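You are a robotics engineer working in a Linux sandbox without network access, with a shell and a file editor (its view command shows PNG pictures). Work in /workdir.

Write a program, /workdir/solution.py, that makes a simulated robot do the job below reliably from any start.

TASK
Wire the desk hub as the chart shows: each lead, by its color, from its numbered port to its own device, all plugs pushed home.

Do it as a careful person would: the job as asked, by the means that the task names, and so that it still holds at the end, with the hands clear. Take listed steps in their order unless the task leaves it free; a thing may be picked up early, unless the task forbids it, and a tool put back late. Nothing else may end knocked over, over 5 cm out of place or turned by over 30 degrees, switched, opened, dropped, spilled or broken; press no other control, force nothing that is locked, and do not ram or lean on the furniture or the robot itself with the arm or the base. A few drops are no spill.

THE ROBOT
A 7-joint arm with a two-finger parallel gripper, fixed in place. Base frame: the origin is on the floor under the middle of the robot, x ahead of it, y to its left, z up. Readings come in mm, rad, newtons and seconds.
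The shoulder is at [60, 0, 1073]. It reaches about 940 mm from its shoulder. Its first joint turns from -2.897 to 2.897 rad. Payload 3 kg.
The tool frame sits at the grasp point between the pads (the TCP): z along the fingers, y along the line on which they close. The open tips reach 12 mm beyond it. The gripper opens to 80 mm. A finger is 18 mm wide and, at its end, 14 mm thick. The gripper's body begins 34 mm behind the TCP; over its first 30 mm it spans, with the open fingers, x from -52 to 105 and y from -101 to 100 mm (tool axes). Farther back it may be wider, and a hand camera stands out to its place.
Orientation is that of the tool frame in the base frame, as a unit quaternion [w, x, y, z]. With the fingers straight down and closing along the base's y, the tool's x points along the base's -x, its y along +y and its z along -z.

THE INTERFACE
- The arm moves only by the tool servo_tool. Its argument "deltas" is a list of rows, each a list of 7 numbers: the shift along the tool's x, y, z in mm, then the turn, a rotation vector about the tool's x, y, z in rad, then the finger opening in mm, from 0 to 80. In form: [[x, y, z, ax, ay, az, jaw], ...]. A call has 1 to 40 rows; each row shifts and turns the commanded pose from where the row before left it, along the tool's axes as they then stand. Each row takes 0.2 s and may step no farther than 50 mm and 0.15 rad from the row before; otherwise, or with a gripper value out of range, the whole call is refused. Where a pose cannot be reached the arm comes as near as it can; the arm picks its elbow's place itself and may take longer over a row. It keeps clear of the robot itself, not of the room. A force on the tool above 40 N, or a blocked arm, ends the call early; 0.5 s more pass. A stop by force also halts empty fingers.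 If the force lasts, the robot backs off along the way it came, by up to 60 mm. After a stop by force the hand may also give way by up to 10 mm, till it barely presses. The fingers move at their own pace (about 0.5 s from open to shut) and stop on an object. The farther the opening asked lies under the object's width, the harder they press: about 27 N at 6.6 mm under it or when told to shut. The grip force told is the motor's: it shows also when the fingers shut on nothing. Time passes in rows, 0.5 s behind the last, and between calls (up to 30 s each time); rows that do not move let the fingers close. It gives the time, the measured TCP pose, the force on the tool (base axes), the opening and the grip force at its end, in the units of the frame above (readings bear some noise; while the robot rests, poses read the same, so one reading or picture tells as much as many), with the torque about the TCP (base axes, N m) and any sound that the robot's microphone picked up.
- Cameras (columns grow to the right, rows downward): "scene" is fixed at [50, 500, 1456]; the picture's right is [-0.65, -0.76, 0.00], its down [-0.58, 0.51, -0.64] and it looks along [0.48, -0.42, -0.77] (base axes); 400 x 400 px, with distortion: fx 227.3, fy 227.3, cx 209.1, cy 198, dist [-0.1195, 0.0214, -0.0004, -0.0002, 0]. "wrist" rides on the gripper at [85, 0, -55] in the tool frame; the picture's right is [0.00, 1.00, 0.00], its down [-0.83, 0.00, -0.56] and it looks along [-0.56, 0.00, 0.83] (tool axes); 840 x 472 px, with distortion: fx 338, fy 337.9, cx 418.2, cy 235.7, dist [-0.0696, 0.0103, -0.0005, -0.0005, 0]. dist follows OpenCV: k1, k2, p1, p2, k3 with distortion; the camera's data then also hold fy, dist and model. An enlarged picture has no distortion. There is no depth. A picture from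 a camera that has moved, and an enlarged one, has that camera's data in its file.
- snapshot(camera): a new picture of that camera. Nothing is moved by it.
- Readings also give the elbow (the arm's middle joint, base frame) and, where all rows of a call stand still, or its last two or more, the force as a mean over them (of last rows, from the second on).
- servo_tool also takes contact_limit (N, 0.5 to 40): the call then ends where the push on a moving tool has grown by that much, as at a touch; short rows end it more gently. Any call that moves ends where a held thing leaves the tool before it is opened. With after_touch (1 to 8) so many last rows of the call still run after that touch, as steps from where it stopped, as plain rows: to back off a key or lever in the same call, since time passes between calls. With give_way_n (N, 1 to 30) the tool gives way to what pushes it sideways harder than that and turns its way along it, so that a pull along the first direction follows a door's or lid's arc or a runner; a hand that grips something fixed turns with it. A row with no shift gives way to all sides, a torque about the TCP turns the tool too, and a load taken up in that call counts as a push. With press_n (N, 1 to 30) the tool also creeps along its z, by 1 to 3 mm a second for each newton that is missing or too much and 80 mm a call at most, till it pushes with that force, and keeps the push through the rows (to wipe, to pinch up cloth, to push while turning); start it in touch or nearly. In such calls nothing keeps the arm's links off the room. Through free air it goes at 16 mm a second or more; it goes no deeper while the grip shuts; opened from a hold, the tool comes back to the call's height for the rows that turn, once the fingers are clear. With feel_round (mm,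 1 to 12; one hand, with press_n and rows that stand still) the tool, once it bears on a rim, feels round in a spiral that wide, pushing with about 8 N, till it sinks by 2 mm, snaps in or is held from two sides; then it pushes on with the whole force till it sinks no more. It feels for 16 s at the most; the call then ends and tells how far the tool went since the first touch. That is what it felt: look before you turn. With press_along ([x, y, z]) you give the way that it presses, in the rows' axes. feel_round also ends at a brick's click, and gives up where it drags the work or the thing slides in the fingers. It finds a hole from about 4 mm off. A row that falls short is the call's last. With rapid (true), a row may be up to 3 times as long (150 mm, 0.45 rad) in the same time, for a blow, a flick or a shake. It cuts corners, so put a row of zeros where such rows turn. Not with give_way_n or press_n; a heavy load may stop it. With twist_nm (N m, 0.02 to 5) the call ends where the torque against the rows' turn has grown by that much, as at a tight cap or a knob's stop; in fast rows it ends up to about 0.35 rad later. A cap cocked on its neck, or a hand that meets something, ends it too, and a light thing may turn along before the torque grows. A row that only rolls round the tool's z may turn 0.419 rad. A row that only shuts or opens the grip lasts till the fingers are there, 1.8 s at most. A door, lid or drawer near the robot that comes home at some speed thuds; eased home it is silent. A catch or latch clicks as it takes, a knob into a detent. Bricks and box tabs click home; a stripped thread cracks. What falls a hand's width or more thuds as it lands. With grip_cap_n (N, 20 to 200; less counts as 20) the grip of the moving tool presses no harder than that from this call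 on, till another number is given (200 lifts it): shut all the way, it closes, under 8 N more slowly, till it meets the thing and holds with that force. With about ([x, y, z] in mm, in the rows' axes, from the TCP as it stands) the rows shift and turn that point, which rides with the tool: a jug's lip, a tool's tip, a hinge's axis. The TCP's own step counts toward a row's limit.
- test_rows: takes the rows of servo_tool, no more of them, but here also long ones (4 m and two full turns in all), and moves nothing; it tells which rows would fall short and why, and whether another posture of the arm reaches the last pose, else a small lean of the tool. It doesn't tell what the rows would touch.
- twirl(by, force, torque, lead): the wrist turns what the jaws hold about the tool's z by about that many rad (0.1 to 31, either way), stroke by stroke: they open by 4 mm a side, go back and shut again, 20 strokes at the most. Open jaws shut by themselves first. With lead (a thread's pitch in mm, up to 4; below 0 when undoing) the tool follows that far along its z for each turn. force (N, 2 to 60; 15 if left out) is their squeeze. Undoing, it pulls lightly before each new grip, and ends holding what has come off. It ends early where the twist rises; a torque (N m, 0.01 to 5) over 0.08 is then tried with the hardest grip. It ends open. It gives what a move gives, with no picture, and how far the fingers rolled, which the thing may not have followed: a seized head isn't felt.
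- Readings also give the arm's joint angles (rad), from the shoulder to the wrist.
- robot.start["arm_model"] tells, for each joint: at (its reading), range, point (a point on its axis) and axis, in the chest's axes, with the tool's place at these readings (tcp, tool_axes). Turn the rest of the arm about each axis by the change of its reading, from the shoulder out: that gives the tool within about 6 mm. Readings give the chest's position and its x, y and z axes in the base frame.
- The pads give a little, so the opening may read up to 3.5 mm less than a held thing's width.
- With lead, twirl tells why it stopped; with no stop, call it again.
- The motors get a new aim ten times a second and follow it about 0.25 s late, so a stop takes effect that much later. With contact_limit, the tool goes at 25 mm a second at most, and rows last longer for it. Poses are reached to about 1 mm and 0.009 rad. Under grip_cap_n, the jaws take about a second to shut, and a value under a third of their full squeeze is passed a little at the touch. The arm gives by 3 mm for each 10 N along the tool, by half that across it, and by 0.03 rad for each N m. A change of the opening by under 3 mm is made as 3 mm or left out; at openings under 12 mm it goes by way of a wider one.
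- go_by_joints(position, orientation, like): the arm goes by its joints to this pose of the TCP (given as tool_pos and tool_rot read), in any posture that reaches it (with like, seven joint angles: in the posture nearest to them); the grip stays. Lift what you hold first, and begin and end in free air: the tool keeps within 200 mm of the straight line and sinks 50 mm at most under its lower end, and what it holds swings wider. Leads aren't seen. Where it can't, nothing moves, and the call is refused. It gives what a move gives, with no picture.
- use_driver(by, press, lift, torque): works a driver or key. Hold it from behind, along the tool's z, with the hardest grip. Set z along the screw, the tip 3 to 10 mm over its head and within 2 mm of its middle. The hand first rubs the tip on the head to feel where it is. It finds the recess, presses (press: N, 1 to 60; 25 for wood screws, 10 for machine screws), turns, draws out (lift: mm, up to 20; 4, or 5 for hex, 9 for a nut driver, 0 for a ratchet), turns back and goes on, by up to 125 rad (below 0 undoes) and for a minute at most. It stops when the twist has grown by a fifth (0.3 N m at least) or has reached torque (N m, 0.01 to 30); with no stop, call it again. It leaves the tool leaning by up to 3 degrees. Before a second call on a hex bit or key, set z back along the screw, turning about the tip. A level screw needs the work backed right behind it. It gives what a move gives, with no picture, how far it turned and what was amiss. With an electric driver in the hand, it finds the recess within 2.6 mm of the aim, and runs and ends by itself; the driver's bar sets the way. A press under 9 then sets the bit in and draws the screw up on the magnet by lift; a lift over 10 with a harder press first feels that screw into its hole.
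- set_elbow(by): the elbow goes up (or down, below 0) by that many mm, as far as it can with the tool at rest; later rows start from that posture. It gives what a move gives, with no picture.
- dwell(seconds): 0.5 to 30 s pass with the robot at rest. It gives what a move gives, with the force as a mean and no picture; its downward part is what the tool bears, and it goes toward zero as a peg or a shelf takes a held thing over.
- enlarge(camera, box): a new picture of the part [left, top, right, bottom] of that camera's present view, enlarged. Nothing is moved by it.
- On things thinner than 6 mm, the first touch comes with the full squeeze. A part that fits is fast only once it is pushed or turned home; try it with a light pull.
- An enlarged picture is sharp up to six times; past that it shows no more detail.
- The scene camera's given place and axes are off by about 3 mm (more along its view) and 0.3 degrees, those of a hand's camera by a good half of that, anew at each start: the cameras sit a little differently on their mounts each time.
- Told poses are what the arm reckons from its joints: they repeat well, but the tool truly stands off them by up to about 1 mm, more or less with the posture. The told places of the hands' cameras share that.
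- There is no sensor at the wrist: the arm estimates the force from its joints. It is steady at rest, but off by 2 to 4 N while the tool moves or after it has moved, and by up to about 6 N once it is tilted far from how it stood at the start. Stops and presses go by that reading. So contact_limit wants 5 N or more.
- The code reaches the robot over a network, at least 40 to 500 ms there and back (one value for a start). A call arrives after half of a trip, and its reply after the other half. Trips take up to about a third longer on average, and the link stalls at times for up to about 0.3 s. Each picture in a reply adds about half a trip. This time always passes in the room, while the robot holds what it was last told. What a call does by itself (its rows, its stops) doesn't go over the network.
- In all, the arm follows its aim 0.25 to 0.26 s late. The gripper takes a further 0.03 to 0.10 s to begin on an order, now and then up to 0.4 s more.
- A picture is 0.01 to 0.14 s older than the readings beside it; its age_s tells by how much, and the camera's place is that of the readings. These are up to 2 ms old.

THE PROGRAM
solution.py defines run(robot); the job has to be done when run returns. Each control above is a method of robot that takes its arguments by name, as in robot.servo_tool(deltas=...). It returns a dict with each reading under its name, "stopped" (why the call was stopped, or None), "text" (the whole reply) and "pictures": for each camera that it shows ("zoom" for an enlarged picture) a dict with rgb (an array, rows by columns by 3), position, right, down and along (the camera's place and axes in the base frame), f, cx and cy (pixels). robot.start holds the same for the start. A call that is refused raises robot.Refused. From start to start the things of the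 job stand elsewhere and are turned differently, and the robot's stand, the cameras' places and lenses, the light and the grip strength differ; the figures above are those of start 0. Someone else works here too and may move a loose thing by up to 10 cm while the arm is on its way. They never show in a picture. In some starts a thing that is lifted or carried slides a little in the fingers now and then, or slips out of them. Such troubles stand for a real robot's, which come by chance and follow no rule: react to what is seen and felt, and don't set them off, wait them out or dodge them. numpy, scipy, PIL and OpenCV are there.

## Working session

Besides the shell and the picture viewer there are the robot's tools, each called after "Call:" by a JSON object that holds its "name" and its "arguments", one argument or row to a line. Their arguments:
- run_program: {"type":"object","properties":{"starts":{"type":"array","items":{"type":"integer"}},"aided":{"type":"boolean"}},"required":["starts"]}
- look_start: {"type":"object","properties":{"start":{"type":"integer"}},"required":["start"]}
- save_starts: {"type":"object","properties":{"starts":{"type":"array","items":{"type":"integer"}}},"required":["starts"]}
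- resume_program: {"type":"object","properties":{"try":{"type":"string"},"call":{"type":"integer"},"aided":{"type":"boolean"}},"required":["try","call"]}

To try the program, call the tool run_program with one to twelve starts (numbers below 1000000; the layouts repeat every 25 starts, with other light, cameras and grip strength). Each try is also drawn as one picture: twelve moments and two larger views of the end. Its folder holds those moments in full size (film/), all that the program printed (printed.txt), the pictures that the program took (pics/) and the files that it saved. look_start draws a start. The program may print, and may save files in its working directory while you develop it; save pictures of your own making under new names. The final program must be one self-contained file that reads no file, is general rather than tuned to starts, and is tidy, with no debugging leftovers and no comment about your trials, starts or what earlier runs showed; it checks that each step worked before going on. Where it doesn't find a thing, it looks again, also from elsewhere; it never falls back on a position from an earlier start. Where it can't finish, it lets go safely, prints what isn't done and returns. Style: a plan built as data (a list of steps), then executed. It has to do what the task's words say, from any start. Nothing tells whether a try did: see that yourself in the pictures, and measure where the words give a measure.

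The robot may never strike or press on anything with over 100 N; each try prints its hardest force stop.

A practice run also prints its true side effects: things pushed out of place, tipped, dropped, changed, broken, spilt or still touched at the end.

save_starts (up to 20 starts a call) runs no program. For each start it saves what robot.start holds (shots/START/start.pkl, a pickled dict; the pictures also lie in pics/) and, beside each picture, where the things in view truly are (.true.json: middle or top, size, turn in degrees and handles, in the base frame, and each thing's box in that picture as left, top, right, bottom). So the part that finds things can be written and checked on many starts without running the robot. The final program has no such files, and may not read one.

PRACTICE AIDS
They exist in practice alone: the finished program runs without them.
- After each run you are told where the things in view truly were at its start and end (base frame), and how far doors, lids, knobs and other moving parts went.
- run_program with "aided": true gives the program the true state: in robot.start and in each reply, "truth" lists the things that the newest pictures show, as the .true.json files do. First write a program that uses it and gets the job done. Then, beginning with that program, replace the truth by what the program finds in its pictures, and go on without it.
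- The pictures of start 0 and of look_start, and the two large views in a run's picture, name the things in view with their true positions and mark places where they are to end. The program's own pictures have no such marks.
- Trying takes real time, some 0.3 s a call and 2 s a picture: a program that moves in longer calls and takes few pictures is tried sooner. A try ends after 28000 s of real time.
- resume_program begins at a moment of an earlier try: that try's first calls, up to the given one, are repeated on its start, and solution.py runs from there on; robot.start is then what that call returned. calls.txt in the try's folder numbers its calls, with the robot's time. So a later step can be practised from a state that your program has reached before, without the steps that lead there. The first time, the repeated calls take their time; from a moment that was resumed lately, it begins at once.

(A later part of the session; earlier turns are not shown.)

View /workdir/runs/010_start0/film.png

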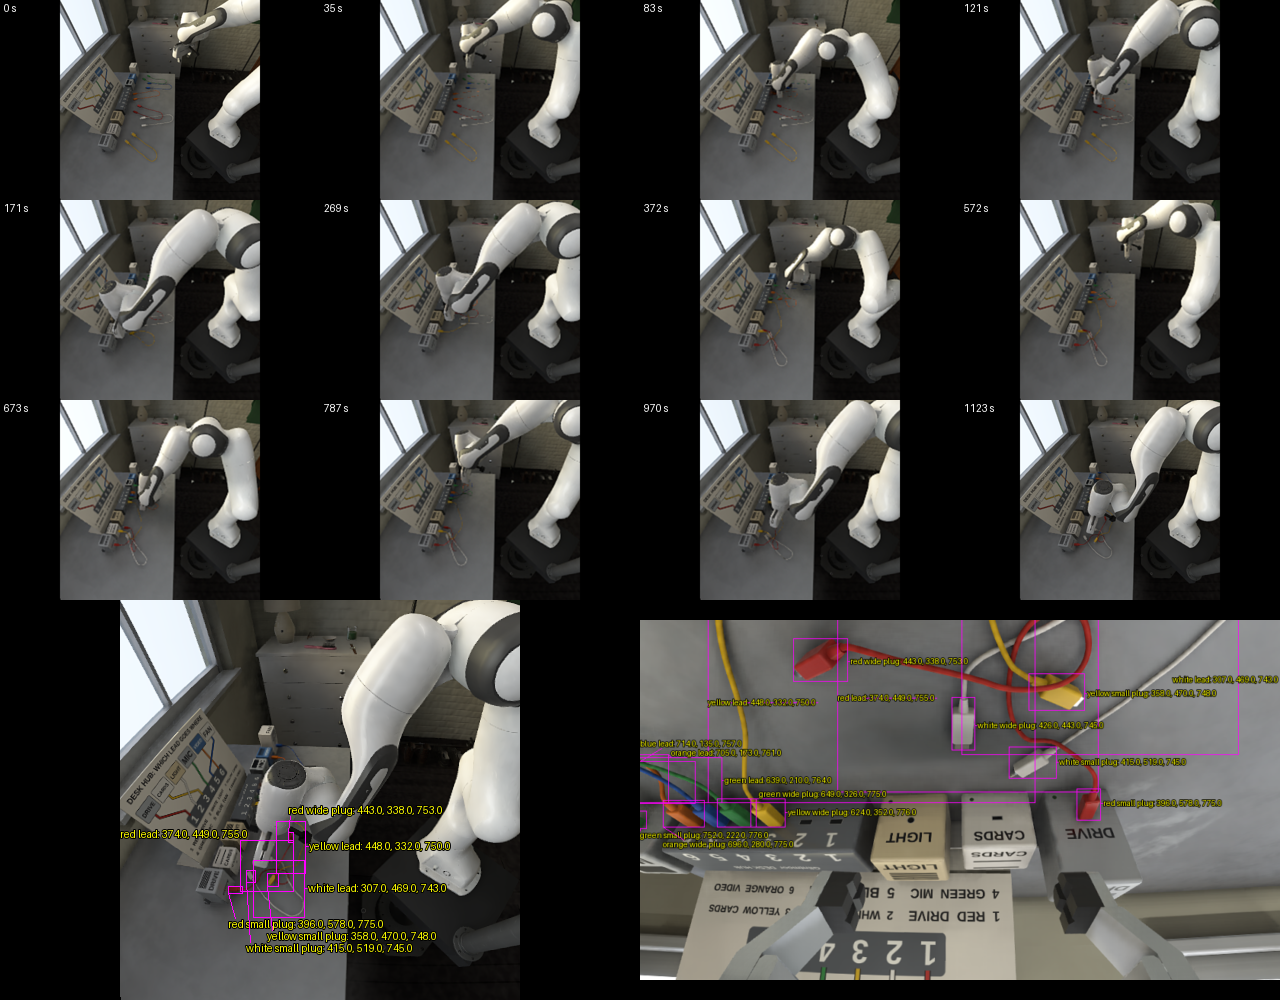

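```bash
cd /workdir && cat > lg.sh <<'E'
#!/bin/bash
# lg.sh RUN from to : log lines between call numbers
awk -v a=$2 -v b=$3 '{ if (match($0,/#[0-9]+/)) n=substr($0,RSTART+1,RLENGTH-1)+0; if ($1!="truth") m=n; if (m>=a && m<=b) print }' runs/$1/log.txt | cut -c1-${4:-200}
E
chmod +x lg.sh; grep -n -E 'pop|stopped|REFUS' runs/010_start0/log.txt | cut -c1-230 | head -30; ./lg.sh 010_start0 220 236; ./lg.sh 010_start0 327 420 | grep -v '^      #' | head -50
```

```text
51:      #69 t82 servo p[ -55.5 -106.8   17.8] F[ 2.3 -0.4  3.8] w14.7 {'contact_limit': 6}  stopped in row 7: the force on the tool changed by as much as was asked; the commanded pose now lies on the ro 
135:      #146 t183 servo p[-128.   208.6   20.7] F[3.3 0.6 1.6] w2.2 {'contact_limit': 6}  stopped in row 5: the force on the tool changed by as much as was asked; the commanded pose now lies on the ro 
227:      #227 t284 servo p[-85.2 269.2  60.2] F[ 2.9 -9.7  0.2] w13.2   stopped in row 17: the force on the tool passed its limit at 54 N (the readings are from after the stop); the  
228:      #228 t287 servo p[-53.5 343.1  39.5] F[3.9 0.4 1.6] w13.2  pop  
257:      #257 t326 servo p[ -18.4 -165.6   46. ] F[-0.3 -3.5  1. ] w13.2 {'press_n': 24, 'feel_round': 4.5} snap stopped in row 5: it sank and bears again, or is held from two sides; the commanded pose is now the measured o 
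407:      #505 t594 servo p[-93.9 290.5  22. ] F[ 4.7 -0.9  4.3] w15.4 {'contact_limit': 6}  stopped in row 7: the force on the tool changed by as much as was asked; the commanded pose now lies on the ro 
424:      #523 t625 servo p[-93.2 287.7  20.6] F[ 3.  -0.1  3.9] w14.7 {'contact_limit': 6}  stopped in row 7: the force on the tool changed by as much as was asked; the commanded pose now lies on the ro 
441:      #540 t650 servo p[-62.9 252.4  24. ] F[3.7 0.3 1.4] w29.5 {'contact_limit': 6}  stopped in row 6: the force on the tool changed by as much as was asked; the commanded pose now lies on the ro 
456:      #555 t667 servo p[-88.2 -43.7  19.4] F[3.3 0.8 3. ] w19.1 {'contact_limit': 6}  stopped in row 8: the force on the tool changed by as much as was asked; the commanded pose now lies on the ro 
513:      #611 t735 servo p[-62.4 251.6  23.9] F[ 3.  -0.4  1. ] w26.4 {'contact_limit': 6}  stopped in row 6: the force on the tool changed by as much as was asked; the commanded pose now lies on the ro 
528:      #626 t752 servo p[-62.  252.   23.9] F[ 3.7 -1.1  2.9] w26.4 {'contact_limit': 6}  stopped in row 5: the force on the tool changed by as much as was asked; the commanded pose now lies on the ro 
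543:      #641 t769 servo p[-70.4 260.3  24.2] F[3.  0.4 1.1] w22.2 {'contact_limit': 6}  stopped in row 5: the force on the tool changed by as much as was asked; the commanded pose now lies on the ro 
619:      #828 t953 servo p[-95.2 284.3  20.3] F[ 3.3 -0.4  2.2] w15.4 {'contact_limit': 6}  stopped in row 7: the force on the tool changed by as much as was asked; the commanded pose now lies on the ro 
642:      #854 t987 servo p[-87.9 277.6  18.3] F[ 5.5 -1.6  3.6] w15.2 {'contact_limit': 6}  stopped in row 7: the force on the tool changed by as much as was asked; the commanded pose now lies on the ro 
647:      #857 t996 servo p[-126.2  296.1   19.8] F[3.5 0.5 1.1] w0.0   stopped in row 6: the held thing left the tool; the commanded pose is now the measured one 
665:      #880 t1022 servo p[-71.  298.7  17.9] F[ 3.  -1.3  4.1] w18.9 {'contact_limit': 6}  stopped in row 8: the force on the tool changed by as much as was asked; the commanded pose now lies on the ro 
688:      #900 t1045 servo p[-159.   268.    31.4] F[ 2.7 -0.6  1.4] w16.3  pop  
709:      #918 t1065 servo p[-123.4  217.    64.1] F[1.9 0.6 1.1] w0.0   stopped in row 5: the held thing left the tool; the commanded pose is now the measured one 
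751:cpu 79.113004873 sounds ['snap', 'snap', 'snap', 'snap', 'pop', 'snap', 'snap', 'snap', 'snap', 'snap', 'snap', 'pop']
  < #220 note_plugs [[v216 v218 v220] red] -> {small:Plug(red [-54.4  79.8   6.8]@-18 w14.0 m0.057 roll2 pitch-1)} 
  < #220 locate  -> [Plug(red [-54.4  79.8   6.8]@-18 w14.0 m0.057 roll2 pitch-1) arr(2798, 3)] 
    truth #220 in plug axes [-15.1  -0.7  -2.1] dyaw -0.6 tilt 90
  < #220 choose_grip  -> Grip(Hold(b20.0 a10.3 t29.0 y0) o28 final) 
      #222 t275 servo p[-73.1  87.   81.3] F[ 2.3 -0.7  0.9] w27.9    
      #224 t277 servo p[-73.3  86.4  29.2] F[ 3.4 -1.8  2.6] w27.9    
      #225 t278 servo p[-73.3  86.7  15.9] F[ 3.4 -1.3  1.5] w27.9 {'contact_limit': 6}   
      #226 t280 servo p[-73.2  86.8  15.7] F[ 3.5 -1.2  1.8] w13.2    
  < #226 take  -> Hold(b20.1 a10.2 t29.0 y0) 
  < #226 is_covered  -> False 
  > #226 plug_in [ red lead into DRIVE Hold(b20.1 a10.2 t29.0 y0)]
  < #226 seat_pose  -> [  0. 341.  36.]@-0 
      #227 t284 servo p[-85.2 269.2  60.2] F[ 2.9 -9.7  0.2] w13.2   stopped in row 17: the force on the tool passed its limit at 54 N (the readings are from after the stop); the  
      #228 t287 servo p[-53.5 343.1  39.5] F[3.9 0.4 1.6] w13.2  pop  
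      #230 t288 servo p[-29.6 341.4  45.8] F[ 1.6 -1.1  0.1] w13.2    
      #231 t291 servo p[-20.7 340.6  46.1] F[-14.9  -4.    4.5] w13.2 {'contact_limit': 26} snap  
      #232 t291 servo p[-20.7 340.6  46.1] F[-9.4 -3.5  3.5] w13.2    
  < #232 push_home  -> True 
  < #232 plug_in  -> True 
      #233 t293 servo p[-20.7 340.6  46. ] F[ 2.3 -1.4  0.5] w19.1    
      #234 t294 servo p[-24.5 341.1  75.1] F[ 2.4 -2.   0.1] w19.1    
      #235 t295 servo p[-70.3 340.7 149.3] F[ 2.5 -1.8  0.6] w19.1    
      #236 t296 servo p[-70.2 340.7 149.6] F[ 2.5 -1.9  0.9] w80.1    
  < #236 connect  -> True 
> #236 connect [ green lead into MIC]
  < #327 connect  -> True 
> #327 connect [ white lead into LIGHT]
  < #333 note_plugs [[v329 v331 v333] white] -> {small:Plug(white [-64.2 246.9   4. ]@-58 w13.0 m0.035 roll1 pitch-2)} 
  < #339 note_plugs [[v335 v337 v339] white] -> {wide:Plug(white [-65.9 245.7   5.2]@-55 w16.0 m0.027 roll-0 pitch-3)} 
  > #339 survey [ [-170]]
  < #351 note_plugs [[v341 v343 v345 v347 v349 v351] red] -> {} 
  < #351 note_plugs [[v341 v343 v345 v347 v349 v351] orange] -> {small:Plug(orange [-62.6 -38.1   5.7]@13 w14.0 m0.013 roll1 pitch0)} 
  < #351 note_plugs [[v341 v343 v345 v347 v349 v351] yellow] -> {} 
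  < #351 note_plugs [[v341 v343 v345 v347 v349 v351] green] -> {} 
  < #351 note_plugs [[v341 v343 v345 v347 v349 v351] blue] -> {} 
  < #351 note_plugs [[v341 v343 v345 v347 v349 v351] white] -> {wide:Plug(white [-66.7 245.4   6.1]@-61 w16.8 m0.038 roll-1 pitch-1)} 
  < #351 survey  -> None 
  > #351 survey [ [-60 -170 -280]]
  < #387 note_plugs [[v353 v355 v357 v359 v361 v363 v365 v367 v369 v371 v373 v375] red] -> {} 
  < #387 note_plugs [[v353 v355 v357 v359 v361 v363 v365 v367 v369 v371 v373 v375] orange] -> {small:Plug(orange [-62.7 -37.2   5.7]@14 w13.9 m0.022 roll0 pitch0)} 
  < #387 note_plugs [[v353 v355 v357 v359 v361 v363 v365 v367 v369 v371 v373 v375] yellow] -> {} 
  < #387 note_plugs [[v353 v355 v357 v359 v361 v363 v365 v367 v369 v371 v373 v375] green] -> {} 
  < #387 note_plugs [[v353 v355 v357 v359 v361 v363 v365 v367 v369 v371 v373 v375] blue] -> {} 
  < #387 note_plugs [[v353 v355 v357 v359 v361 v363 v365 v367 v369 v371 v373 v375] white] -> {} 
  < #387 survey  -> None 
  < #387 locate  -> None 
  < #387 connect  -> False 
> #387 connect [ white lead into LIGHT]
  > #387 survey [ [-170]]
  < #399 note_plugs [[v389 v391 v393 v395 v397 v399] red] -> {} 
  < #399 note_plugs [[v389 v391 v393 v395 v397 v399] orange] -> {small:Plug(orange [-62.8 -37.8   5.9]@14 w13.9 m0.015 roll1 pitch-0)} 
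  < #399 note_plugs [[v389 v391 v393 v395 v397 v399] yellow] -> {} 
  < #399 note_plugs [[v389 v391 v393 v395 v397 v399] green] -> {} 
  < #399 note_plugs [[v389 v391 v393 v395 v397 v399] blue] -> {} 
  < #399 note_plugs [[v389 v391 v393 v395 v397 v399] white] -> {wide:Plug(white [-68.3 245.    6.2]@-70 w17.2 m0.032 roll-1 pitch1)} 
  < #399 survey  -> None 
  > #399 survey [ [-60 -170 -280]]
```

```bash
cd /workdir && ls && cat build.sh && wc -l src/* && cat src/a_base.py
```

```text
build.sh
dev.py
exp1.py
exp2.py
exp3.py
exp4.py
exp5.py
exp6.py
explib.py
ik.py
lg.sh
lib0.py
mont.py
pics
rigs.pkl
runs
shots
show.py
show2.py
solution.py
src
start0
t_chart.py
t_chart0.py
t_hue.py
t_mask.py
t_plug.py
t_rig.py
t_seg.py
t_spot.py
tab.py
view
#!/bin/bash
# build.sh [final]
cd /workdir; cat src/a_base.py src/b_rig.py src/b2_fit.py src/c_chart.py src/d_leads.py $(ls src/d2_*.py 2>/dev/null) src/e_arm.py src/f_grip.py src/g_job.py > solution.py
[ "$1" = final ] || cat src/z_dev.py >> solution.py
python3 -c "import ast;ast.parse(open('solution.py').read())" && wc -l solution.py
  179 src/a_base.py
   59 src/b2_fit.py
   31 src/b_rig.py
   62 src/c_chart.py
  154 src/d_leads.py
  119 src/e_arm.py
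   94 src/f_grip.py
  258 src/g_job.py
   83 src/z_dev.py
 1039 total
"""Wire the desk hub as its chart shows, with the hand camera and a two-finger gripper."""
from collections import defaultdict
from copy import copy
from dataclasses import dataclass, replace
from itertools import product

import cv2
import numpy as np
from scipy import ndimage
from scipy.optimize import least_squares, linear_sum_assignment, minimize
from scipy.spatial.transform import Rotation

UP = np.array([0.0, 0.0, 1.0])
SHOULDER = np.array([60.0, 0.0, 1073.0])
WRIST_BACK, WRIST_ASIDE = 207.0, 88.0  # The wrist's centre, behind the TCP and off the tool's axis.
LEAST_STRETCH, MOST_STRETCH = 270.0, 692.0  # Its usable distance from the shoulder.
DESK_Z = 740.0  # Usual desk height; refined from the sockets.

# The hub and its devices stand in a row with their faces in one plane. Rig axes, in mm:
# x into the faces, y to the left, z up from the desk, the origin under the hub's face.
SOCKET_Z = 36.0
BOX_DEPTH = 66.0
HUB_HALF_WIDTH, HUB_HEIGHT, DEVICE_HALF_WIDTH = 110.0, 72.0, 35.0
DIGIT_ROW_X = 14.0
WORK_LOW, WORK_HIGH = (-420.0, -376.0), (0.0, 520.0)  # Corners of the part of the desk that is searched.

BODY_LENGTH, PLUG_HEIGHT = 29.5, 11.0
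PLUG_WIDTHS = {"wide": 17.0, "small": 14.0}
CLUTTER_CELL = 1.5

# The chart leans back behind the hub. Its lines run from a row of device tiles, in the order
# in which the devices stand, down to a dark bar with the port numbers.
CHART_LEAN = np.radians(14)
CHART_BAR = (126.0, 147.0, 24.0)  # Half width, height of its middle, half height.
CHART_PORT_ENDS, CHART_DEVICE_ENDS = (42.0, 179.0), (67.3, 247.0)  # Pitch and height of the line ends.

HUES = dict(zip(("red", "orange", "yellow", "green", "blue"), np.radians([2.5, 22.5, 46.5, 128, -138])))
SATURATIONS = dict(zip(HUES, (0.6, 0.6, 0.6, 0.42, 0.52)))
COLORS = [*HUES, "white"]

MOUNT_SPREAD = np.array([1.5, 1.5, 2.5, 0.003, 0.003, 0.003])  # Doubt about the camera's seat, in its axes.
HAND_BOX = [290, 235, 550, 400]  # The part of the wrist picture that shows a held plug.
FINGER_BAND = 0.24  # Tangent of the angle below the wrist camera's axis where the fingertips begin.


@dataclass(frozen=True)
class Socket:
    name: str
    y: float
    size: tuple  # Width and height of the dark opening.
    box_height: float
    end: str  # Which plug of a lead it takes.
    tip: float  # Length of that plug's metal tip.


PORTS = [Socket(f"port {n}", 119.0 - 34 * n, (12.6, 5.0), HUB_HEIGHT, "wide", 9.0) for n in range(1, 7)]
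DEVICES = [
    Socket("DRIVE", 341.0, (9.4, 3.8), 105.0, "small", 6.5),
    Socket("CARDS", 253.0, (9.4, 3.8), 70.0, "small", 6.5),
    Socket("LIGHT", 165.0, (6.4, 6.4), 82.0, "small", 10.0),
    Socket("MIC", -165.0, (9.4, 3.8), 77.0, "small", 6.5),
    Socket("VIDEO", -253.0, (9.4, 3.8), 70.0, "small", 6.5),
    Socket("FAN", -341.0, (6.4, 6.4), 125.0, "small", 10.0),
]
SOCKETS = PORTS + DEVICES
BOXES = [(0.0, HUB_HALF_WIDTH, HUB_HEIGHT)] + [(d.y, DEVICE_HALF_WIDTH, d.box_height) for d in DEVICES]


# ---------------------------------------------------------------- geometry


def turn_about(axis, angle):
    return Rotation.from_rotvec(np.eye(3)[axis] * angle).as_matrix()


def wrap(angle):
    return (angle + np.pi) % (2 * np.pi) - np.pi


def grid(*axes):
    return np.stack(np.meshgrid(*axes, indexing="ij"), -1)


@dataclass(frozen=True)
class Pose:
    p: np.ndarray
    R: np.ndarray

    def __matmul__(self, other):
        return Pose(self.p + self.R @ other.p, self.R @ other.R)

    def inverse(self):
        return Pose(-self.R.T @ self.p, self.R.T)

    def apply(self, points):
        return np.asarray(points, float) @ self.R.T + self.p

    def shifted(self, x=0.0, y=0.0, z=0.0):
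        return Pose(self.p + [x, y, z], self.R)

    @property
    def yaw(self):
        return np.arctan2(-self.R[0, 1], self.R[1, 1])


def level_pose(p, yaw=0.0):
    return Pose(np.array(p, float), turn_about(2, yaw))


def small_pose(values):
    return Pose(np.array(values[:3], float), Rotation.from_rotvec(values[3:6]).as_matrix())


STILL = level_pose([0, 0, 0])


def hand_pose(p, yaw=0.0, tilt=0.0):
    """Fingers down and leaning toward the heading yaw by tilt degrees, the camera behind them."""
    return Pose(np.array(p, float), turn_about(2, yaw) @ turn_about(1, np.pi - np.radians(tilt)))


class View:
    """A picture with its camera."""

    def __init__(self, picture):
        self.rgb = np.asarray(picture["rgb"], np.float32)
        axes = np.array([picture["right"], picture["down"], picture["along"]], float).T
        self.pose = Pose(np.array(picture["position"], float), Rotation.from_matrix(axes).as_matrix())
        self.focal = np.array([picture["f"], picture.get("fy", picture["f"])], float)
        self.centre = np.array([picture["cx"], picture["cy"]], float)
        self.dist = np.array(picture.get("dist", np.zeros(5)), float)

    def project(self, points):
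        """Pixels of points; those behind the camera or far off its axis land outside the picture."""
        q = (np.asarray(points, float) - self.pose.p) @ self.pose.R
        depth = np.maximum(q[..., 2], 1e-3)
        x, y = np.clip(q[..., 0] / depth, -9, 9), np.clip(q[..., 1] / depth, -9, 9)
        k1, k2, p1, p2, k3 = self.dist
        r2 = x * x + y * y
        gain = 1 + r2 * (k1 + r2 * (k2 + r2 * k3))
        u = x * gain + 2 * p1 * x * y + p2 * (r2 + 2 * x * x)
        v = y * gain + p1 * (r2 + 2 * y * y) + 2 * p2 * x * y
        pixels = np.stack([u, v], -1) * self.focal + self.centre
        return np.where((r2 < 4)[..., None], pixels, -1e3)

    def rays(self, pixels):
        flat = (np.asarray(pixels, float).reshape(-1, 1, 2) - self.centre) / self.focal
        ideal = cv2.undistortPoints(flat, np.eye(3), self.dist)[:, 0]
        return (np.c_[ideal, np.ones(len(ideal))] @ self.pose.R.T).reshape(np.shape(pixels)[:-1] + (3,))

    def inside(self, pixels):
        rows, cols = self.rgb.shape[:2]
        return ((pixels >= 0) & (pixels <= [cols - 1, rows - 1])).all(-1)

    def clear(self, pixels):
        """Which pixels lie in the picture and short of the band that the fingers reach into."""
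        return self.inside(pixels) & (pixels[..., 1] < self.centre[1] + FINGER_BAND * self.focal[1])

    def moved(self, frame=None, mount=None):
        """The same picture in another frame, or with its camera corrected in its own axes."""
        view = copy(self)
        view.pose = (frame or STILL).inverse() @ self.pose @ (mount or STILL)
        return view

    def sample(self, points, image=None):
        return sample(self.rgb if image is None else image, self.project(points))

    def log_gray(self, blur=0.6):
        return np.log(cv2.GaussianBlur(self.rgb.mean(2), (0, 0), blur) + 6)


def sample(image, pixels, method=cv2.INTER_LINEAR):
    """Values of an image at an array of sub-pixel places; zero outside it."""
    flat = pixels.reshape(-1, 2).astype(np.float32)
    count, cols = len(flat), 4096
    padded = np.zeros((-(-count // cols) * cols, 2), np.float32)
    padded[:count] = flat
    values = cv2.remap(image, padded.reshape(-1, cols, 2), None, method)
    return values.reshape(-1, *image.shape[2:])[:count].reshape(pixels.shape[:-1] + image.shape[2:])
```

```bash
cd /workdir && cat src/e_arm.py src/f_grip.py
```

```text
# ---------------------------------------------------------------- the arm


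def between(a, b, share):
    spin = Rotation.from_matrix(b.R @ a.R.T).as_rotvec()
    return Pose(a.p + share * (b.p - a.p), Rotation.from_rotvec(share * spin).as_matrix() @ a.R)


def apart(a, b):
    """Distance and angle between two poses."""
    return np.linalg.norm(a.p - b.p), Rotation.from_matrix(a.R @ b.R.T).magnitude()


class Arm:
    """Absolute moves and pictures, in a frame of choice, on top of the robot's relative rows."""

    def __init__(self, robot):
        self.robot = robot
        self.reading = robot.start
        self.frame, self.mount = STILL, STILL
        self.jaw = float(np.clip(robot.start["width"], 0, 80))
        self.sounds = []
        self._aim = self._measured()  # Estimate of the commanded pose, in the base frame.

    def _measured(self):
        w, x, y, z = self.reading["tool_rot"]
        return Pose(np.array(self.reading["tool_pos"], float), Rotation.from_quat([x, y, z, w]).as_matrix())

    @property
    def pose(self):
        return self.frame.inverse() @ self._measured()

    @property
    def aim(self):
        return self.frame.inverse() @ self._aim

    @property
    def force(self):
        return self.frame.R.T @ np.array(self.reading["force"], float)

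    @property
    def width(self):
        return self.reading["width"]

    def stretch(self, pose):
        """How far the wrist would be from the shoulder."""
        along, *across = ((self.frame @ pose).inverse().apply(SHOULDER) + [0, 0, WRIST_BACK])[::-1]
        return np.hypot(along, np.hypot(*across) - WRIST_ASIDE)

    def _take(self, reading):
        self.reading = reading
        if reading.get("heard"):
            self.sounds.append(str(reading["heard"]))
        if reading["stopped"]:
            self._aim = self._measured()
        return not reading["stopped"]

    def push(self, *poses, step=30.0, **options):
        """Command a path once, in rows of at most step mm; False if it was stopped."""
        rows = []
        for pose in poses:
            start, goal = self._aim, self.frame @ pose
            distance, angle = apart(start, goal)
            count = int(max(distance / step, angle / 0.1)) + 1
            for i in range(count):
                row = between(start, goal, i / count).inverse() @ between(start, goal, (i + 1) / count)
                rows.append([*row.p, *Rotation.from_matrix(row.R).as_rotvec(), self.jaw])
            self._aim = goal
        rows = np.array(rows).tolist()
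        return all(self._take(self.robot.servo_tool(deltas=rows[i:i + 40], **options)) for i in range(0, len(rows), 40))

    def move(self, *poses, within=3.0, **options):
        """Follow a free path; True if the tool ends within so many mm of its last pose."""
        for path in (poses, poses[-1:], poses[-1:]):
            if not self.push(*path, **options):
                return False
            distance, angle = apart(self.pose, poses[-1])
            self._aim = between(self._aim, self._measured(), 1.0 if distance > 1.6 or angle > 0.02 else 0.4)
            if distance <= within and angle <= 0.03:
                return True
        return False

    def travel(self, pose):
        """Go through free air with the elbow up, in hops short enough to stay near the straight line."""
        start, goal = self._measured(), self.frame @ pose
        distance, angle = apart(start, goal)
        count = int(max(distance / 240, angle / 1.0)) + 1
        for i in range(count):
            hop = between(start, goal, (i + 1) / count)
            azimuth = np.arctan2(*(hop.p - SHOULDER)[1::-1])
            like = [azimuth, 0.3, 0.0, 2.2, 0.0, 0.7, np.clip(wrap(azimuth - hop.yaw + 0.75) - 0.75, -3.5, 2.0)]
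            x, y, z, w = Rotation.from_matrix(hop.R).as_quat()
            try:
                self._take(self.robot.go_by_joints(position=hop.p.tolist(), orientation=[w, x, y, z], like=like))
                self._aim = self._measured()
            except self.robot.Refused:
                self.move(self.frame.inverse() @ hop)
        return apart(self.pose, pose)[0] < 5

    def feel_round(self, force):
        """Press toward the faces and feel for a hole."""
        along = (self.aim.R.T @ [1, 0, 0]).tolist()
        self._take(self.robot.servo_tool(deltas=[[0, 0, 0, 0, 0, 0, self.jaw]] * 5, press_n=force, press_along=along,
                                         feel_round=4.5))

    def set_jaw(self, opening):
        self.jaw = float(opening)
        self.push(self.aim)

    def picture(self, box=None):
        """A base-frame view of the wrist camera, enlarged if a box is given."""
        if box is None:
            return View(self.robot.snapshot(camera="wrist")["pictures"]["wrist"])
        return View(self.robot.enlarge(camera="wrist", box=box)["pictures"]["zoom"])

    def look(self, box=None):
        return self.picture(box).moved(self.frame, self.mount)


# ---------------------------------------------------------------- choosing a grip


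@dataclass(frozen=True)
class Hold:
    """Where the TCP is in a plug's axes: so far behind its front, so far above its axis, tilted by degrees."""
    back: float
    above: float
    tilt: float
    yaw: float = 0.0

    @property
    def hand(self):
        return hand_pose([-self.back, 0, self.above], self.yaw, self.tilt)


@dataclass(frozen=True)
class Grip:
    hold: Hold
    opening: float
    final: bool  # Fit to plug in with, not only to pull the plug clear.


def deepest(tilt):
    """The TCP's height with the fingertips just over the desk."""
    return 12 * np.cos(np.radians(tilt)) + 9 * np.sin(np.radians(tilt)) + 0.9


def hand_points(opening):
    """Points all over the outside of the hand, in tool axes."""
    parts = [grid([-20, 20], np.linspace(-101, 101, 21), [-34, -50, -66, -82]),
             grid([-52, -40, -27], [-17, 0, 17], [-45, -57, -70, -82]),
             grid([-44, 44], [-44, 0, 44], [-108, -135, -160]),
             grid([77, 95, 107], [-12, 12], [-48, -77])]
    for z, outer in ((12, 14), (2, 14), (-8, 15), (-16, 24), (-24, 34), (-32, 42)):
        parts.append(grid([-9, 0, 9], np.outer([-1, 1], opening / 2 + np.linspace(0, outer, 3)).ravel(), [z]))
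    return np.vstack([part.reshape(-1, 3) for part in parts])


def clearance(hand, opening, seated):
    """The hand's least distance from the boxes and from the plugs that sit in these sockets."""
    x, y, z = hand.apply(hand_points(opening)).T
    gaps = [np.max([-x, np.abs(y - middle) - half, z - height], 0) for middle, half, height in BOXES]
    gaps += [np.max([-x - 45, np.abs(y - s.y) - PLUG_WIDTHS[s.end] / 2, z - SOCKET_Z - 6], 0) + 2 for s in seated]
    return np.min(gaps)


def choose_grip(arm, plug, socket, clutter, seated, tried):
    """The least hindered grip on a loose plug, or None if the hand can't get at it."""
    width, level = PLUG_WIDTHS[socket.end], level_pose([*plug.pose.p[:2], PLUG_HEIGHT / 2], plug.pose.yaw)
    options = []
    for back, tilt, gap in product((17, 20, 24, 27), (12, 20, 25, 29), (5, 9, 14)):
        hold = Hold(back, deepest(tilt) - PLUG_HEIGHT / 2, tilt)
        if clearance(level_pose(socket_centre(socket)) @ hold.hand, width, []) >= 3:
            options.append((abs(back - 20) / 5 + abs(tilt - 20) / 8 + (14 - gap) / 6, Grip(hold, width + gap, True)))
    for back, tilt, gap, yaw in product((6, 12, 18, 24, 44, 52), (8, 20, 29), (5, 12), (0, -12, 12, -25, 25, 180)):
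        hold = Hold(back, deepest(tilt) - PLUG_HEIGHT / 2, tilt, np.radians(yaw))
        skew = abs(np.sin(hold.yaw))
        opening = (width if back < 40 else 10) + gap + 18 * skew
        options.append((7 + 3 * (back > 40) + tilt / 10 + 6 * skew + 3 * (yaw == 180) + (12 - gap) / 6,
                        Grip(hold, opening, False)))
    best = (np.inf, None)
    for cost, grip in options:
        hand = level @ grip.hold.hand
        if clearance(hand, grip.opening, seated) < 4 or arm.stretch(hand) > MOST_STRETCH or abs(hand.yaw) > 2.0:
            continue
        ahead = 12 * np.sin(np.radians(grip.hold.tilt))
        x, y, _ = np.abs(level_pose(hand.p, hand.yaw).inverse().apply(clutter) - [ahead - 1, 0, 0]).T
        y = y[x < 11] - grip.opening / 2
        under, pinched = ((y >= -1) & (y < 15)).sum(), (y < -1).sum()
        cost += (under * (0.7 + grip.hold.tilt / 40) + 3 * pinched) * CLUTTER_CELL ** 2 / 10
        cost += sum(4 + 6 * (old.hold == grip.hold) for old in tried if abs(old.hold.back - grip.hold.back) < 8)
        best = min(best, (cost, grip), key=lambda entry: entry[0])
    return best[1]


def is_covered(plug, clutter):
    x, y, _ = plug.pose.inverse().apply(clutter).T
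    return ((x > -BODY_LENGTH + 5) & (x < 8) & (np.abs(y) < plug.width / 2 - 2)).sum() > 3


def free_place(plug, clutter):
    """A level pose near a plug, away from the faces and the desk's edge, with room for the fingers."""
    yaw = plug.pose.yaw - np.clip(plug.pose.yaw, -1.2, 1.2) * 0.7
    best = (np.inf, None)
    for dx, dy in product(range(-80, 30, 10), range(-70, 80, 10)):
        place = level_pose([plug.pose.p[0] + dx, plug.pose.p[1] + dy, PLUG_HEIGHT / 2], yaw)
        x, y, _ = np.abs(place.inverse().apply(clutter) - [-12, 0, 0]).T
        cost = (((x < 24) & (y < 30)).sum() + 0.2 * ((x < 36) & (y < 40)).sum()) * CLUTTER_CELL ** 2 / 10
        cost += abs(np.hypot(dx, dy) - 35) / 12 + max(place.p[0] + 70, 0) / 2 + max(WORK_LOW[1] + 55 - place.p[1], 0) / 2
        best = min(best, (cost, place), key=lambda entry: entry[0])
    return best[1]
```

```bash
cd /workdir && cat src/g_job.py src/z_dev.py
```

```text
# ---------------------------------------------------------------- the job


@dataclass(frozen=True)
class Step:
    color: str
    socket: Socket

    def __str__(self):
        return f"{self.color} lead into {self.socket.name}"


class Job:
    def __init__(self, robot):
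        self.arm = Arm(robot)
        self.places = {}  # Where each loose plug, by color and end, was last seen.
        self.seated = set()  # Steps that are done.
        self.tried = defaultdict(list)  # Grips of each step that came to nothing.

    # Getting to know the desk.

    def find_rig(self):
        """Look around for the hub, then measure the row of sockets; True once the arm works in rig axes."""
        arm = self.arm
        start = np.arctan2(*(arm.pose.p - SHOULDER)[1::-1])
        for turn in (None, 20, -25, 50, -60, 80, -90):
            if turn is None:
                view = View(arm.robot.start["pictures"]["wrist"])
            else:
                azimuth = np.clip(start + np.radians(turn) * (1 if start >= 0 else -1), -2.3, 2.3)
                arm.frame = STILL
                arm.travel(hand_pose(SHOULDER + [400 * np.cos(azimuth), 400 * np.sin(azimuth), -10], azimuth, 10))
                view = arm.picture()
            contrast, rough = spot_hub(view)
            if contrast > 0.18 and self.measure_rig(rough):
                return True
        return False

    def measure_rig(self, rough):
        arm = self.arm
        arm.frame = rough
        stations = [(-150, 0, 240, 0, 20), (-110, 230, 140, 0, 20), (-110, 110, 140, -35, 20), (-110, 0, 140, 0, 20),
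                    (-110, -110, 140, 35, 20), (-110, -230, 140, 0, 20)]
        views = []
        for x, y, z, yaw, tilt in stations:
            arm.travel(hand_pose([x, y, z], np.radians(yaw), tilt))
            views.append(arm.picture())
        shift, darkness = search_rig([view.moved(rough) for view in views[1::2]])
        if darkness < 0.25:
            return False
        arm.frame = rough @ shift
        for _ in range(2):
            arm.frame, arm.mount, seen = fit_rig(views, arm.frame, arm.mount)
        return len(seen) >= 10

    def read_wiring(self):
        for x, y, z, tilt in ((-190, 0, 330, 40), (-130, 50, 330, 42), (-130, -50, 300, 45), (-220, 0, 360, 35)):
            self.arm.travel(hand_pose([x, y, z], 0, tilt))
            wiring = read_chart(self.arm.look())
            if wiring:
                return wiring
        return None

    def look_from(self, x, y, z, target_x):
        """A view of the desk from about this place of the TCP, moved into the arm's range if need be."""
        arm = self.arm
        outward = np.r_[(arm.frame.R.T @ (arm.frame.apply([x, y, z]) - SHOULDER))[:2], 0]
        for shift in sorted(range(-300, 200, 10), key=abs):
            place = [x, y, z] + shift * outward / np.linalg.norm(outward)
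            tilt = np.clip(np.degrees(np.arctan2(target_x - place[0] + 85, z + 55)) - 30, 0, 25)
            station = hand_pose(place, 0, tilt)
            if LEAST_STRETCH < arm.stretch(station) < MOST_STRETCH - 20:
                break
        arm.travel(station)
        return LeadView(arm.look())

    def survey(self, rows=(-170,)):
        """Look over the whole desk and note where the loose plugs are."""
        if self.arm.jaw < 70:
            self.arm.set_jaw(80)
        lanes, looks = np.linspace(-340, 380, 6)[::-1 if self.arm.pose.p[1] > 0 else 1], []
        for i, x in enumerate(rows):
            looks += [self.look_from(x, y, 230, x + 30) for y in lanes[::-1 if i % 2 else 1]]
        for color in COLORS:
            self.note_plugs(looks, color, WORK_LOW, WORK_HIGH)

    def note_plugs(self, looks, color, low, high):
        """Find a lead's loose plugs, tell them apart, and return them by end."""
        loose = [end for end in PLUG_WIDTHS if not any((s.color, s.socket.end) == (color, end) for s in self.seated)]
        plugs = find_plugs(looks, color, low, high)[:len(loose)] if loose else []
        misses = np.array([[(plug.width + 0.6 - PLUG_WIDTHS[end]) ** 2 for end in loose] for plug in plugs])
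        found = {loose[j]: plugs[i] for i, j in zip(*linear_sum_assignment(misses))} if plugs else {}
        self.places.update({(color, end): plug.pose.p for end, plug in found.items()})
        return found

    def locate(self, step):
        """Look closely at a step's plug; returns it with the clutter around it, or None."""
        key, surveys = (step.color, step.socket.end), [(-170,), (-60, -170, -280)]
        for _ in range(5):
            if key not in self.places:
                if not surveys:
                    break
                self.survey(surveys.pop(0))
                continue
            x, y, _ = place = self.places.pop(key)
            sides = (75, 0, -75) if self.arm.pose.p[1] > y else (-75, 0, 75)
            looks = [self.look_from(min(x - (55 if side else 5), -10), y + side, 150, x - 10) for side in sides]
            low, high = np.maximum(place[:2] - 180, WORK_LOW), np.minimum(place[:2] + 180, WORK_HIGH)
            plug = self.note_plugs(looks, step.color, low, high).get(step.socket.end)
            if plug and np.linalg.norm(plug.pose.p - place) < 45:
                return plug, find_clutter(looks, plug)
        return None

    def make_plan(self, wiring):
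        """Leads that lie near the faces go first, before cords hang over them; of each, the shorter carry first."""
        def carry(step):
            return np.linalg.norm(self.places.get((step.color, step.socket.end), np.zeros(3)) - socket_centre(step.socket))

        def depth(color):
            return min(-self.places.get((color, end), np.zeros(3))[0] for end in PLUG_WIDTHS)

        return [step for color in sorted(wiring, key=depth)
                for step in sorted((Step(color, socket) for socket in wiring[color]), key=carry)]

    # Handling a plug.

    def connect(self, step):
        """One attempt at a step: take the plug and push it home, or else pull it to a better place."""
        arm, found = self.arm, self.locate(step)
        if not found:
            return False
        plug, clutter = found
        grip = choose_grip(arm, plug, step.socket, clutter, [s.socket for s in self.seated], self.tried[step])
        if not grip:
            return False
        hold = self.take(plug, grip)
        width, covered = PLUG_WIDTHS[step.socket.end], is_covered(plug, clutter)
        gripped = hold is not None and abs(arm.width + 0.8 - width) < 0.9
        if gripped and grip.final and hold.above < grip.hold.above + 2 and not covered:
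            if self.plug_in(step, hold):
                self.seated.add(step)
                self.places.pop((step.color, step.socket.end), None)
                self.let_go(width + 5)
                return True
            self.lay_down(step, hold, level_pose([-110, step.socket.y, PLUG_HEIGHT / 2]))
        elif gripped or (hold is not None and not grip.final and 2 < arm.width < grip.opening - 2):
            if covered:
                arm.push(arm.aim.shifted(*(level_pose([0, 0, 0], plug.pose.yaw).apply([-42, 0, 1.5]))), step=8)
            self.lay_down(step, hold, free_place(plug, clutter))
            self.tried[step].clear()
        else:
            self.tried[step].append(grip)
            self.let_go(grip.opening)
        return False

    def take(self, plug, grip):
        """Lower the fingers round a plug and shut them; returns the hold, or None if the plug isn't there."""
        arm = self.arm
        level = level_pose([*plug.pose.p[:2], PLUG_HEIGHT / 2], plug.pose.yaw)
        hand = level @ grip.hold.hand
        arm.travel(hand.shifted(z=130))
        arm.jaw = grip.opening
        if not arm.move(hand.shifted(z=65)):
            return None
        top = plug.pose.apply(grid(np.linspace(-BODY_LENGTH + 4, -4, 6), [-3, 0, 3], [5]))
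        look = LeadView(arm.look())
        mask, weight, _ = look.view.sample(top, look.evidence(plug.color)).T
        if (weight * (1 - mask)).mean() > 0.4 or not arm.move(hand.shifted(z=14), step=15, within=1.2):
            return None
        arm.push(hand, step=2, contact_limit=6)
        lacking = arm.pose.p[2] - hand.p[2]
        if lacking > 7.5:
            return None
        if arm.reading["stopped"] or lacking > 1.5:
            arm.push(Pose(np.r_[hand.p[:2], arm.pose.p[2] + 0.8], hand.R))
        arm.set_jaw(0)
        x, _, z = level.inverse().apply(arm.pose.p)
        return replace(grip.hold, back=-x, above=z)

    def lay_down(self, step, hold, place):
        arm, hand = self.arm, place @ hold.hand
        height = max(arm.pose.p[2], hand.p[2] + 14)
        arm.move(arm.aim.shifted(z=height - arm.aim.p[2]), hand.shifted(z=height - hand.p[2]), hand.shifted(z=14), step=12)
        arm.push(hand.shifted(z=0.5), step=3, contact_limit=6)
        self.places[step.color, step.socket.end] = place.p
        self.let_go(max(arm.width + 8, 14))

    def let_go(self, opening):
        """Open the fingers and draw the hand up and away from the faces."""
        arm = self.arm
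        arm.set_jaw(max(opening, arm.width))
        up = arm.aim.shifted(x=-8, z=30)
        arm.move(up, step=10)
        arm.move(Pose(np.array([min(up.p[0] - 20, -70), up.p[1], 150]), up.R))
        arm.set_jaw(80)

    def seat_pose(self, socket, hold):
        """A plug's pose in a socket. A round plug is rolled about its axis where that brings it within reach."""
        for roll in range(0, 31, 2) if socket.size[0] == socket.size[1] else [0]:
            seat = Pose(socket_centre(socket), turn_about(0, np.sign(socket.y) * np.radians(roll)))
            if self.arm.stretch(seat.shifted(x=3) @ hold.hand) < MOST_STRETCH:
                break
        return seat

    def plug_in(self, step, hold):
        """Carry the held plug to its socket and push it home; True once it has snapped in."""
        arm, socket = self.arm, step.socket
        seat = self.seat_pose(socket, hold)
        lifted = arm.aim.shifted(z=12)
        away = Pose(np.array([min(lifted.p[0], -95), lifted.p[1], 64]), lifted.R)
        arm.move(lifted, away, seat.shifted(x=-70, z=18) @ hold.hand, step=20)
        for attempt in range(3):
            arm.move(seat.shifted(x=-33, z=18) @ hold.hand, seat.shifted(x=-33, z=-7) @ hold.hand, step=12)
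            if abs(arm.width + 0.8 - PLUG_WIDTHS[socket.end]) > 1.2:
                return False
            arm.look(HAND_BOX)
            arm.move(seat.shifted(x=-socket.tip - 3) @ hold.hand, step=8, within=0.7)
            if self.push_home(seat @ hold.hand):
                return True
            arm.push(Pose(arm.aim.p - [25, 0, 0], arm.aim.R), step=4)
        arm.move(seat.shifted(x=-70, z=18) @ hold.hand, step=12)
        return False

    def push_home(self, home):
        """Push straight; if the plug doesn't snap in, feel for the socket and push again."""
        arm = self.arm
        heard = len(arm.sounds)

        def snapped():
            return "snap" in " ".join(arm.sounds[heard:]).split("pop")[-1]

        arm.push(home.shifted(x=5), step=2, contact_limit=26)
        if not snapped():
            arm.feel_round(24)
        if not snapped():
            arm.push(Pose(np.r_[home.p[0] + 7, arm.pose.p[1:]], home.R), step=2, contact_limit=30)
        if snapped() and arm.force[0] < -7:
            arm.push(arm.aim.shifted(x=0.17 * (arm.force[0] + 5)))
        return snapped()


def run(robot):
    job = Job(robot)
    wiring = job.find_rig() and job.read_wiring()
    if not wiring:
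        print("Not done: the hub or its chart was not found; no lead is plugged in.")
        return
    job.survey()
    plan = job.make_plan(wiring)
    for _ in range(3):
        for step in plan:
            for _ in range(3):
                if step in job.seated or job.connect(step):
                    break
    missing = [str(step) for step in plan if step not in job.seated]
    print("Not done: " + "; ".join(missing) if missing else "All six leads are plugged in.")


# ================= development logging (not part of the final program)
import pickle, time, traceback
_run = run


def run(robot):
    out = open('log.txt', 'w'); data = []; st = dict(n=0, job=None, truth={})
    np.set_printoptions(precision=1, suppress=True, linewidth=250)
    def P(*a): print(*a, file=out); out.flush()
    def fmt(v):
        if isinstance(v, Pose): return f'{v.p}@{np.degrees(v.yaw):.0f}'
        if isinstance(v, Plug): return f'Plug({v.color} {fmt(v.pose)} w{v.width:.1f} m{v.misfit:.3f} roll{np.degrees(np.arcsin(v.pose.R[2,1])):.0f} pitch{np.degrees(np.arcsin(v.pose.R[2,0])):.0f})'
        if isinstance(v, Hold): return f'Hold(b{v.back:.1f} a{v.above:.1f} t{v.tilt:.1f} y{np.degrees(v.yaw):.0f})'
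        if isinstance(v, Grip): return f'Grip({fmt(v.hold)} o{v.opening:.0f} {"final" if v.final else "drag"})'
        if isinstance(v, Step): return str(v)
        if isinstance(v, Socket): return v.name
        if isinstance(v, np.ndarray): return str(v) if v.size < 7 else f'arr{v.shape}'
        if isinstance(v, (list, tuple)): return '[' + ' '.join(fmt(x) for x in v[:12]) + ']'
        if isinstance(v, dict): return '{' + ' '.join(f'{k}:{fmt(x)}' for k, x in v.items()) + '}'
        if isinstance(v, (LeadView, View)): return f'v{getattr(getattr(v, "view", v), "n", "")}'
        if isinstance(v, (Job, Arm)): return ''
        if isinstance(v, (float, np.floating)): return f'{v:.2f}'
        return str(v)
    class Proxy:
        def __getattr__(self, name):
            f = getattr(robot, name)
            if name in ('start', 'Refused'): return f
            def call(**kw):
                try: r = f(**kw)
                except robot.Refused as e:
                    P('      REFUSED', name, e); raise
                st['n'] += 1; arm = st['job'].arm
                for t in r.get('truth') or []: st['truth'][t['name']] = (st['n'], t)
                if 'tool_pos' in r:
                    F = arm.frame.R.T @ r['force']; p = arm.frame.inverse().apply(r['tool_pos'])
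                    opts = {k: v for k, v in kw.items() if k in ('contact_limit', 'feel_round', 'press_n')}
                    q = np.array(r['joint angles'])
                    if name != 'go_by_joints' or r['stopped'] or r.get('heard') or abs(q[2]) > .8:
                        P(f"      #{st['n']} t{r['clock']:.0f} {name[:5]} p{p} F{F} w{r['width']} {opts or ''} {r.get('heard') or ''} {(r['stopped'] or '')[:110]}", f'q{q}' if abs(q[2]) > .8 else '')
                elif 'pictures' in r:
                    data.append(dict(n=st['n'], kind=name, frame=(arm.frame.p, arm.frame.R), mount=(arm.mount.p, arm.mount.R), tool=(arm.pose.p, arm.pose.R), width=arm.width, truth=r.get('truth'), ctx=dict(st.get('ctx', {}))))
                return r
            return call
    def wrap_fn(owner, name):
        f = getattr(owner, name) if owner else globals()[name]
        def g(*a, **k):
            loud = name in LOUD
            if loud: P(f'{"" if name == "connect" else "  "}> #{st["n"]} {name}', fmt(a))
            if name == 'plug_in': st['ctx'] = dict(color=a[1].color, socket=a[1].socket.name, hold=(a[2].back, a[2].above, a[2].tilt))
            r = f(*a, **k)
            extra = f'cost {choose_grip_raw.cost:.1f}' if name == 'choose_grip' and hasattr(choose_grip_raw, 'cost') else ''
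            P(f'  < #{st["n"]} {name}', fmt(a[1:3]) if name in ('note_plugs',) else '', '->', fmt(r), extra)
            if name == 'measure_rig': P('  rig', fmt(a[0].arm.frame), 'mount', a[0].arm.mount.p)
            if name == 'locate' and r:
                nm = f'{a[1].color} {a[1].socket.end} plug'
                if nm in st['truth']:
                    n, t = st['truth'][nm]; fr = a[0].arm.frame
                    P(f'    truth #{n} in plug axes', r[0].pose.inverse().apply(fr.inverse().apply(t['centre'])), 'dyaw', round(np.degrees(wrap(np.radians(t.get('yaw', 0) + 90) - fr.yaw - r[0].pose.yaw)), 1), 'tilt', t.get('tilt'))
                data.append(dict(n=st['n'], kind='locate', color=a[1].color, plug=(r[0].pose.p, r[0].pose.R, r[0].width), clutter=r[1].astype(np.float32)))
            return r
        if owner: setattr(owner, name, g)
        else: globals()[name] = g
    LOUD = ('connect', 'plug_in', 'lay_down', 'survey')
    choose_grip_raw = choose_grip
    for name in ('find_rig', 'measure_rig', 'read_wiring', 'survey', 'note_plugs', 'locate', 'make_plan', 'connect', 'take', 'lay_down', 'plug_in', 'push_home', 'seat_pose', 'check_plugs', 'line_up', 'reseat'):
        if hasattr(Job, name): wrap_fn(Job, name)
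    for name in ('choose_grip', 'is_covered', 'measure_hold', 'spot_hub', 'search_rig'):
        if name in globals(): wrap_fn(None, name)
    init = Job.__init__
    def init2(self, r): init(self, r); st['job'] = self
    Job.__init__ = init2
    pic = Arm.picture
    def pic2(self, box=None):
        v = pic(self, box); v.n = st['n']; return v
    Arm.picture = pic2
    t0 = time.process_time()
    try: _run(Proxy())
    except Exception:
        P(traceback.format_exc()); print('CRASH', traceback.format_exc()[-400:])
    finally:
        P('cpu', time.process_time() - t0, 'sounds', st['job'].arm.sounds); pickle.dump(data, open('log.pkl', 'wb'))
```

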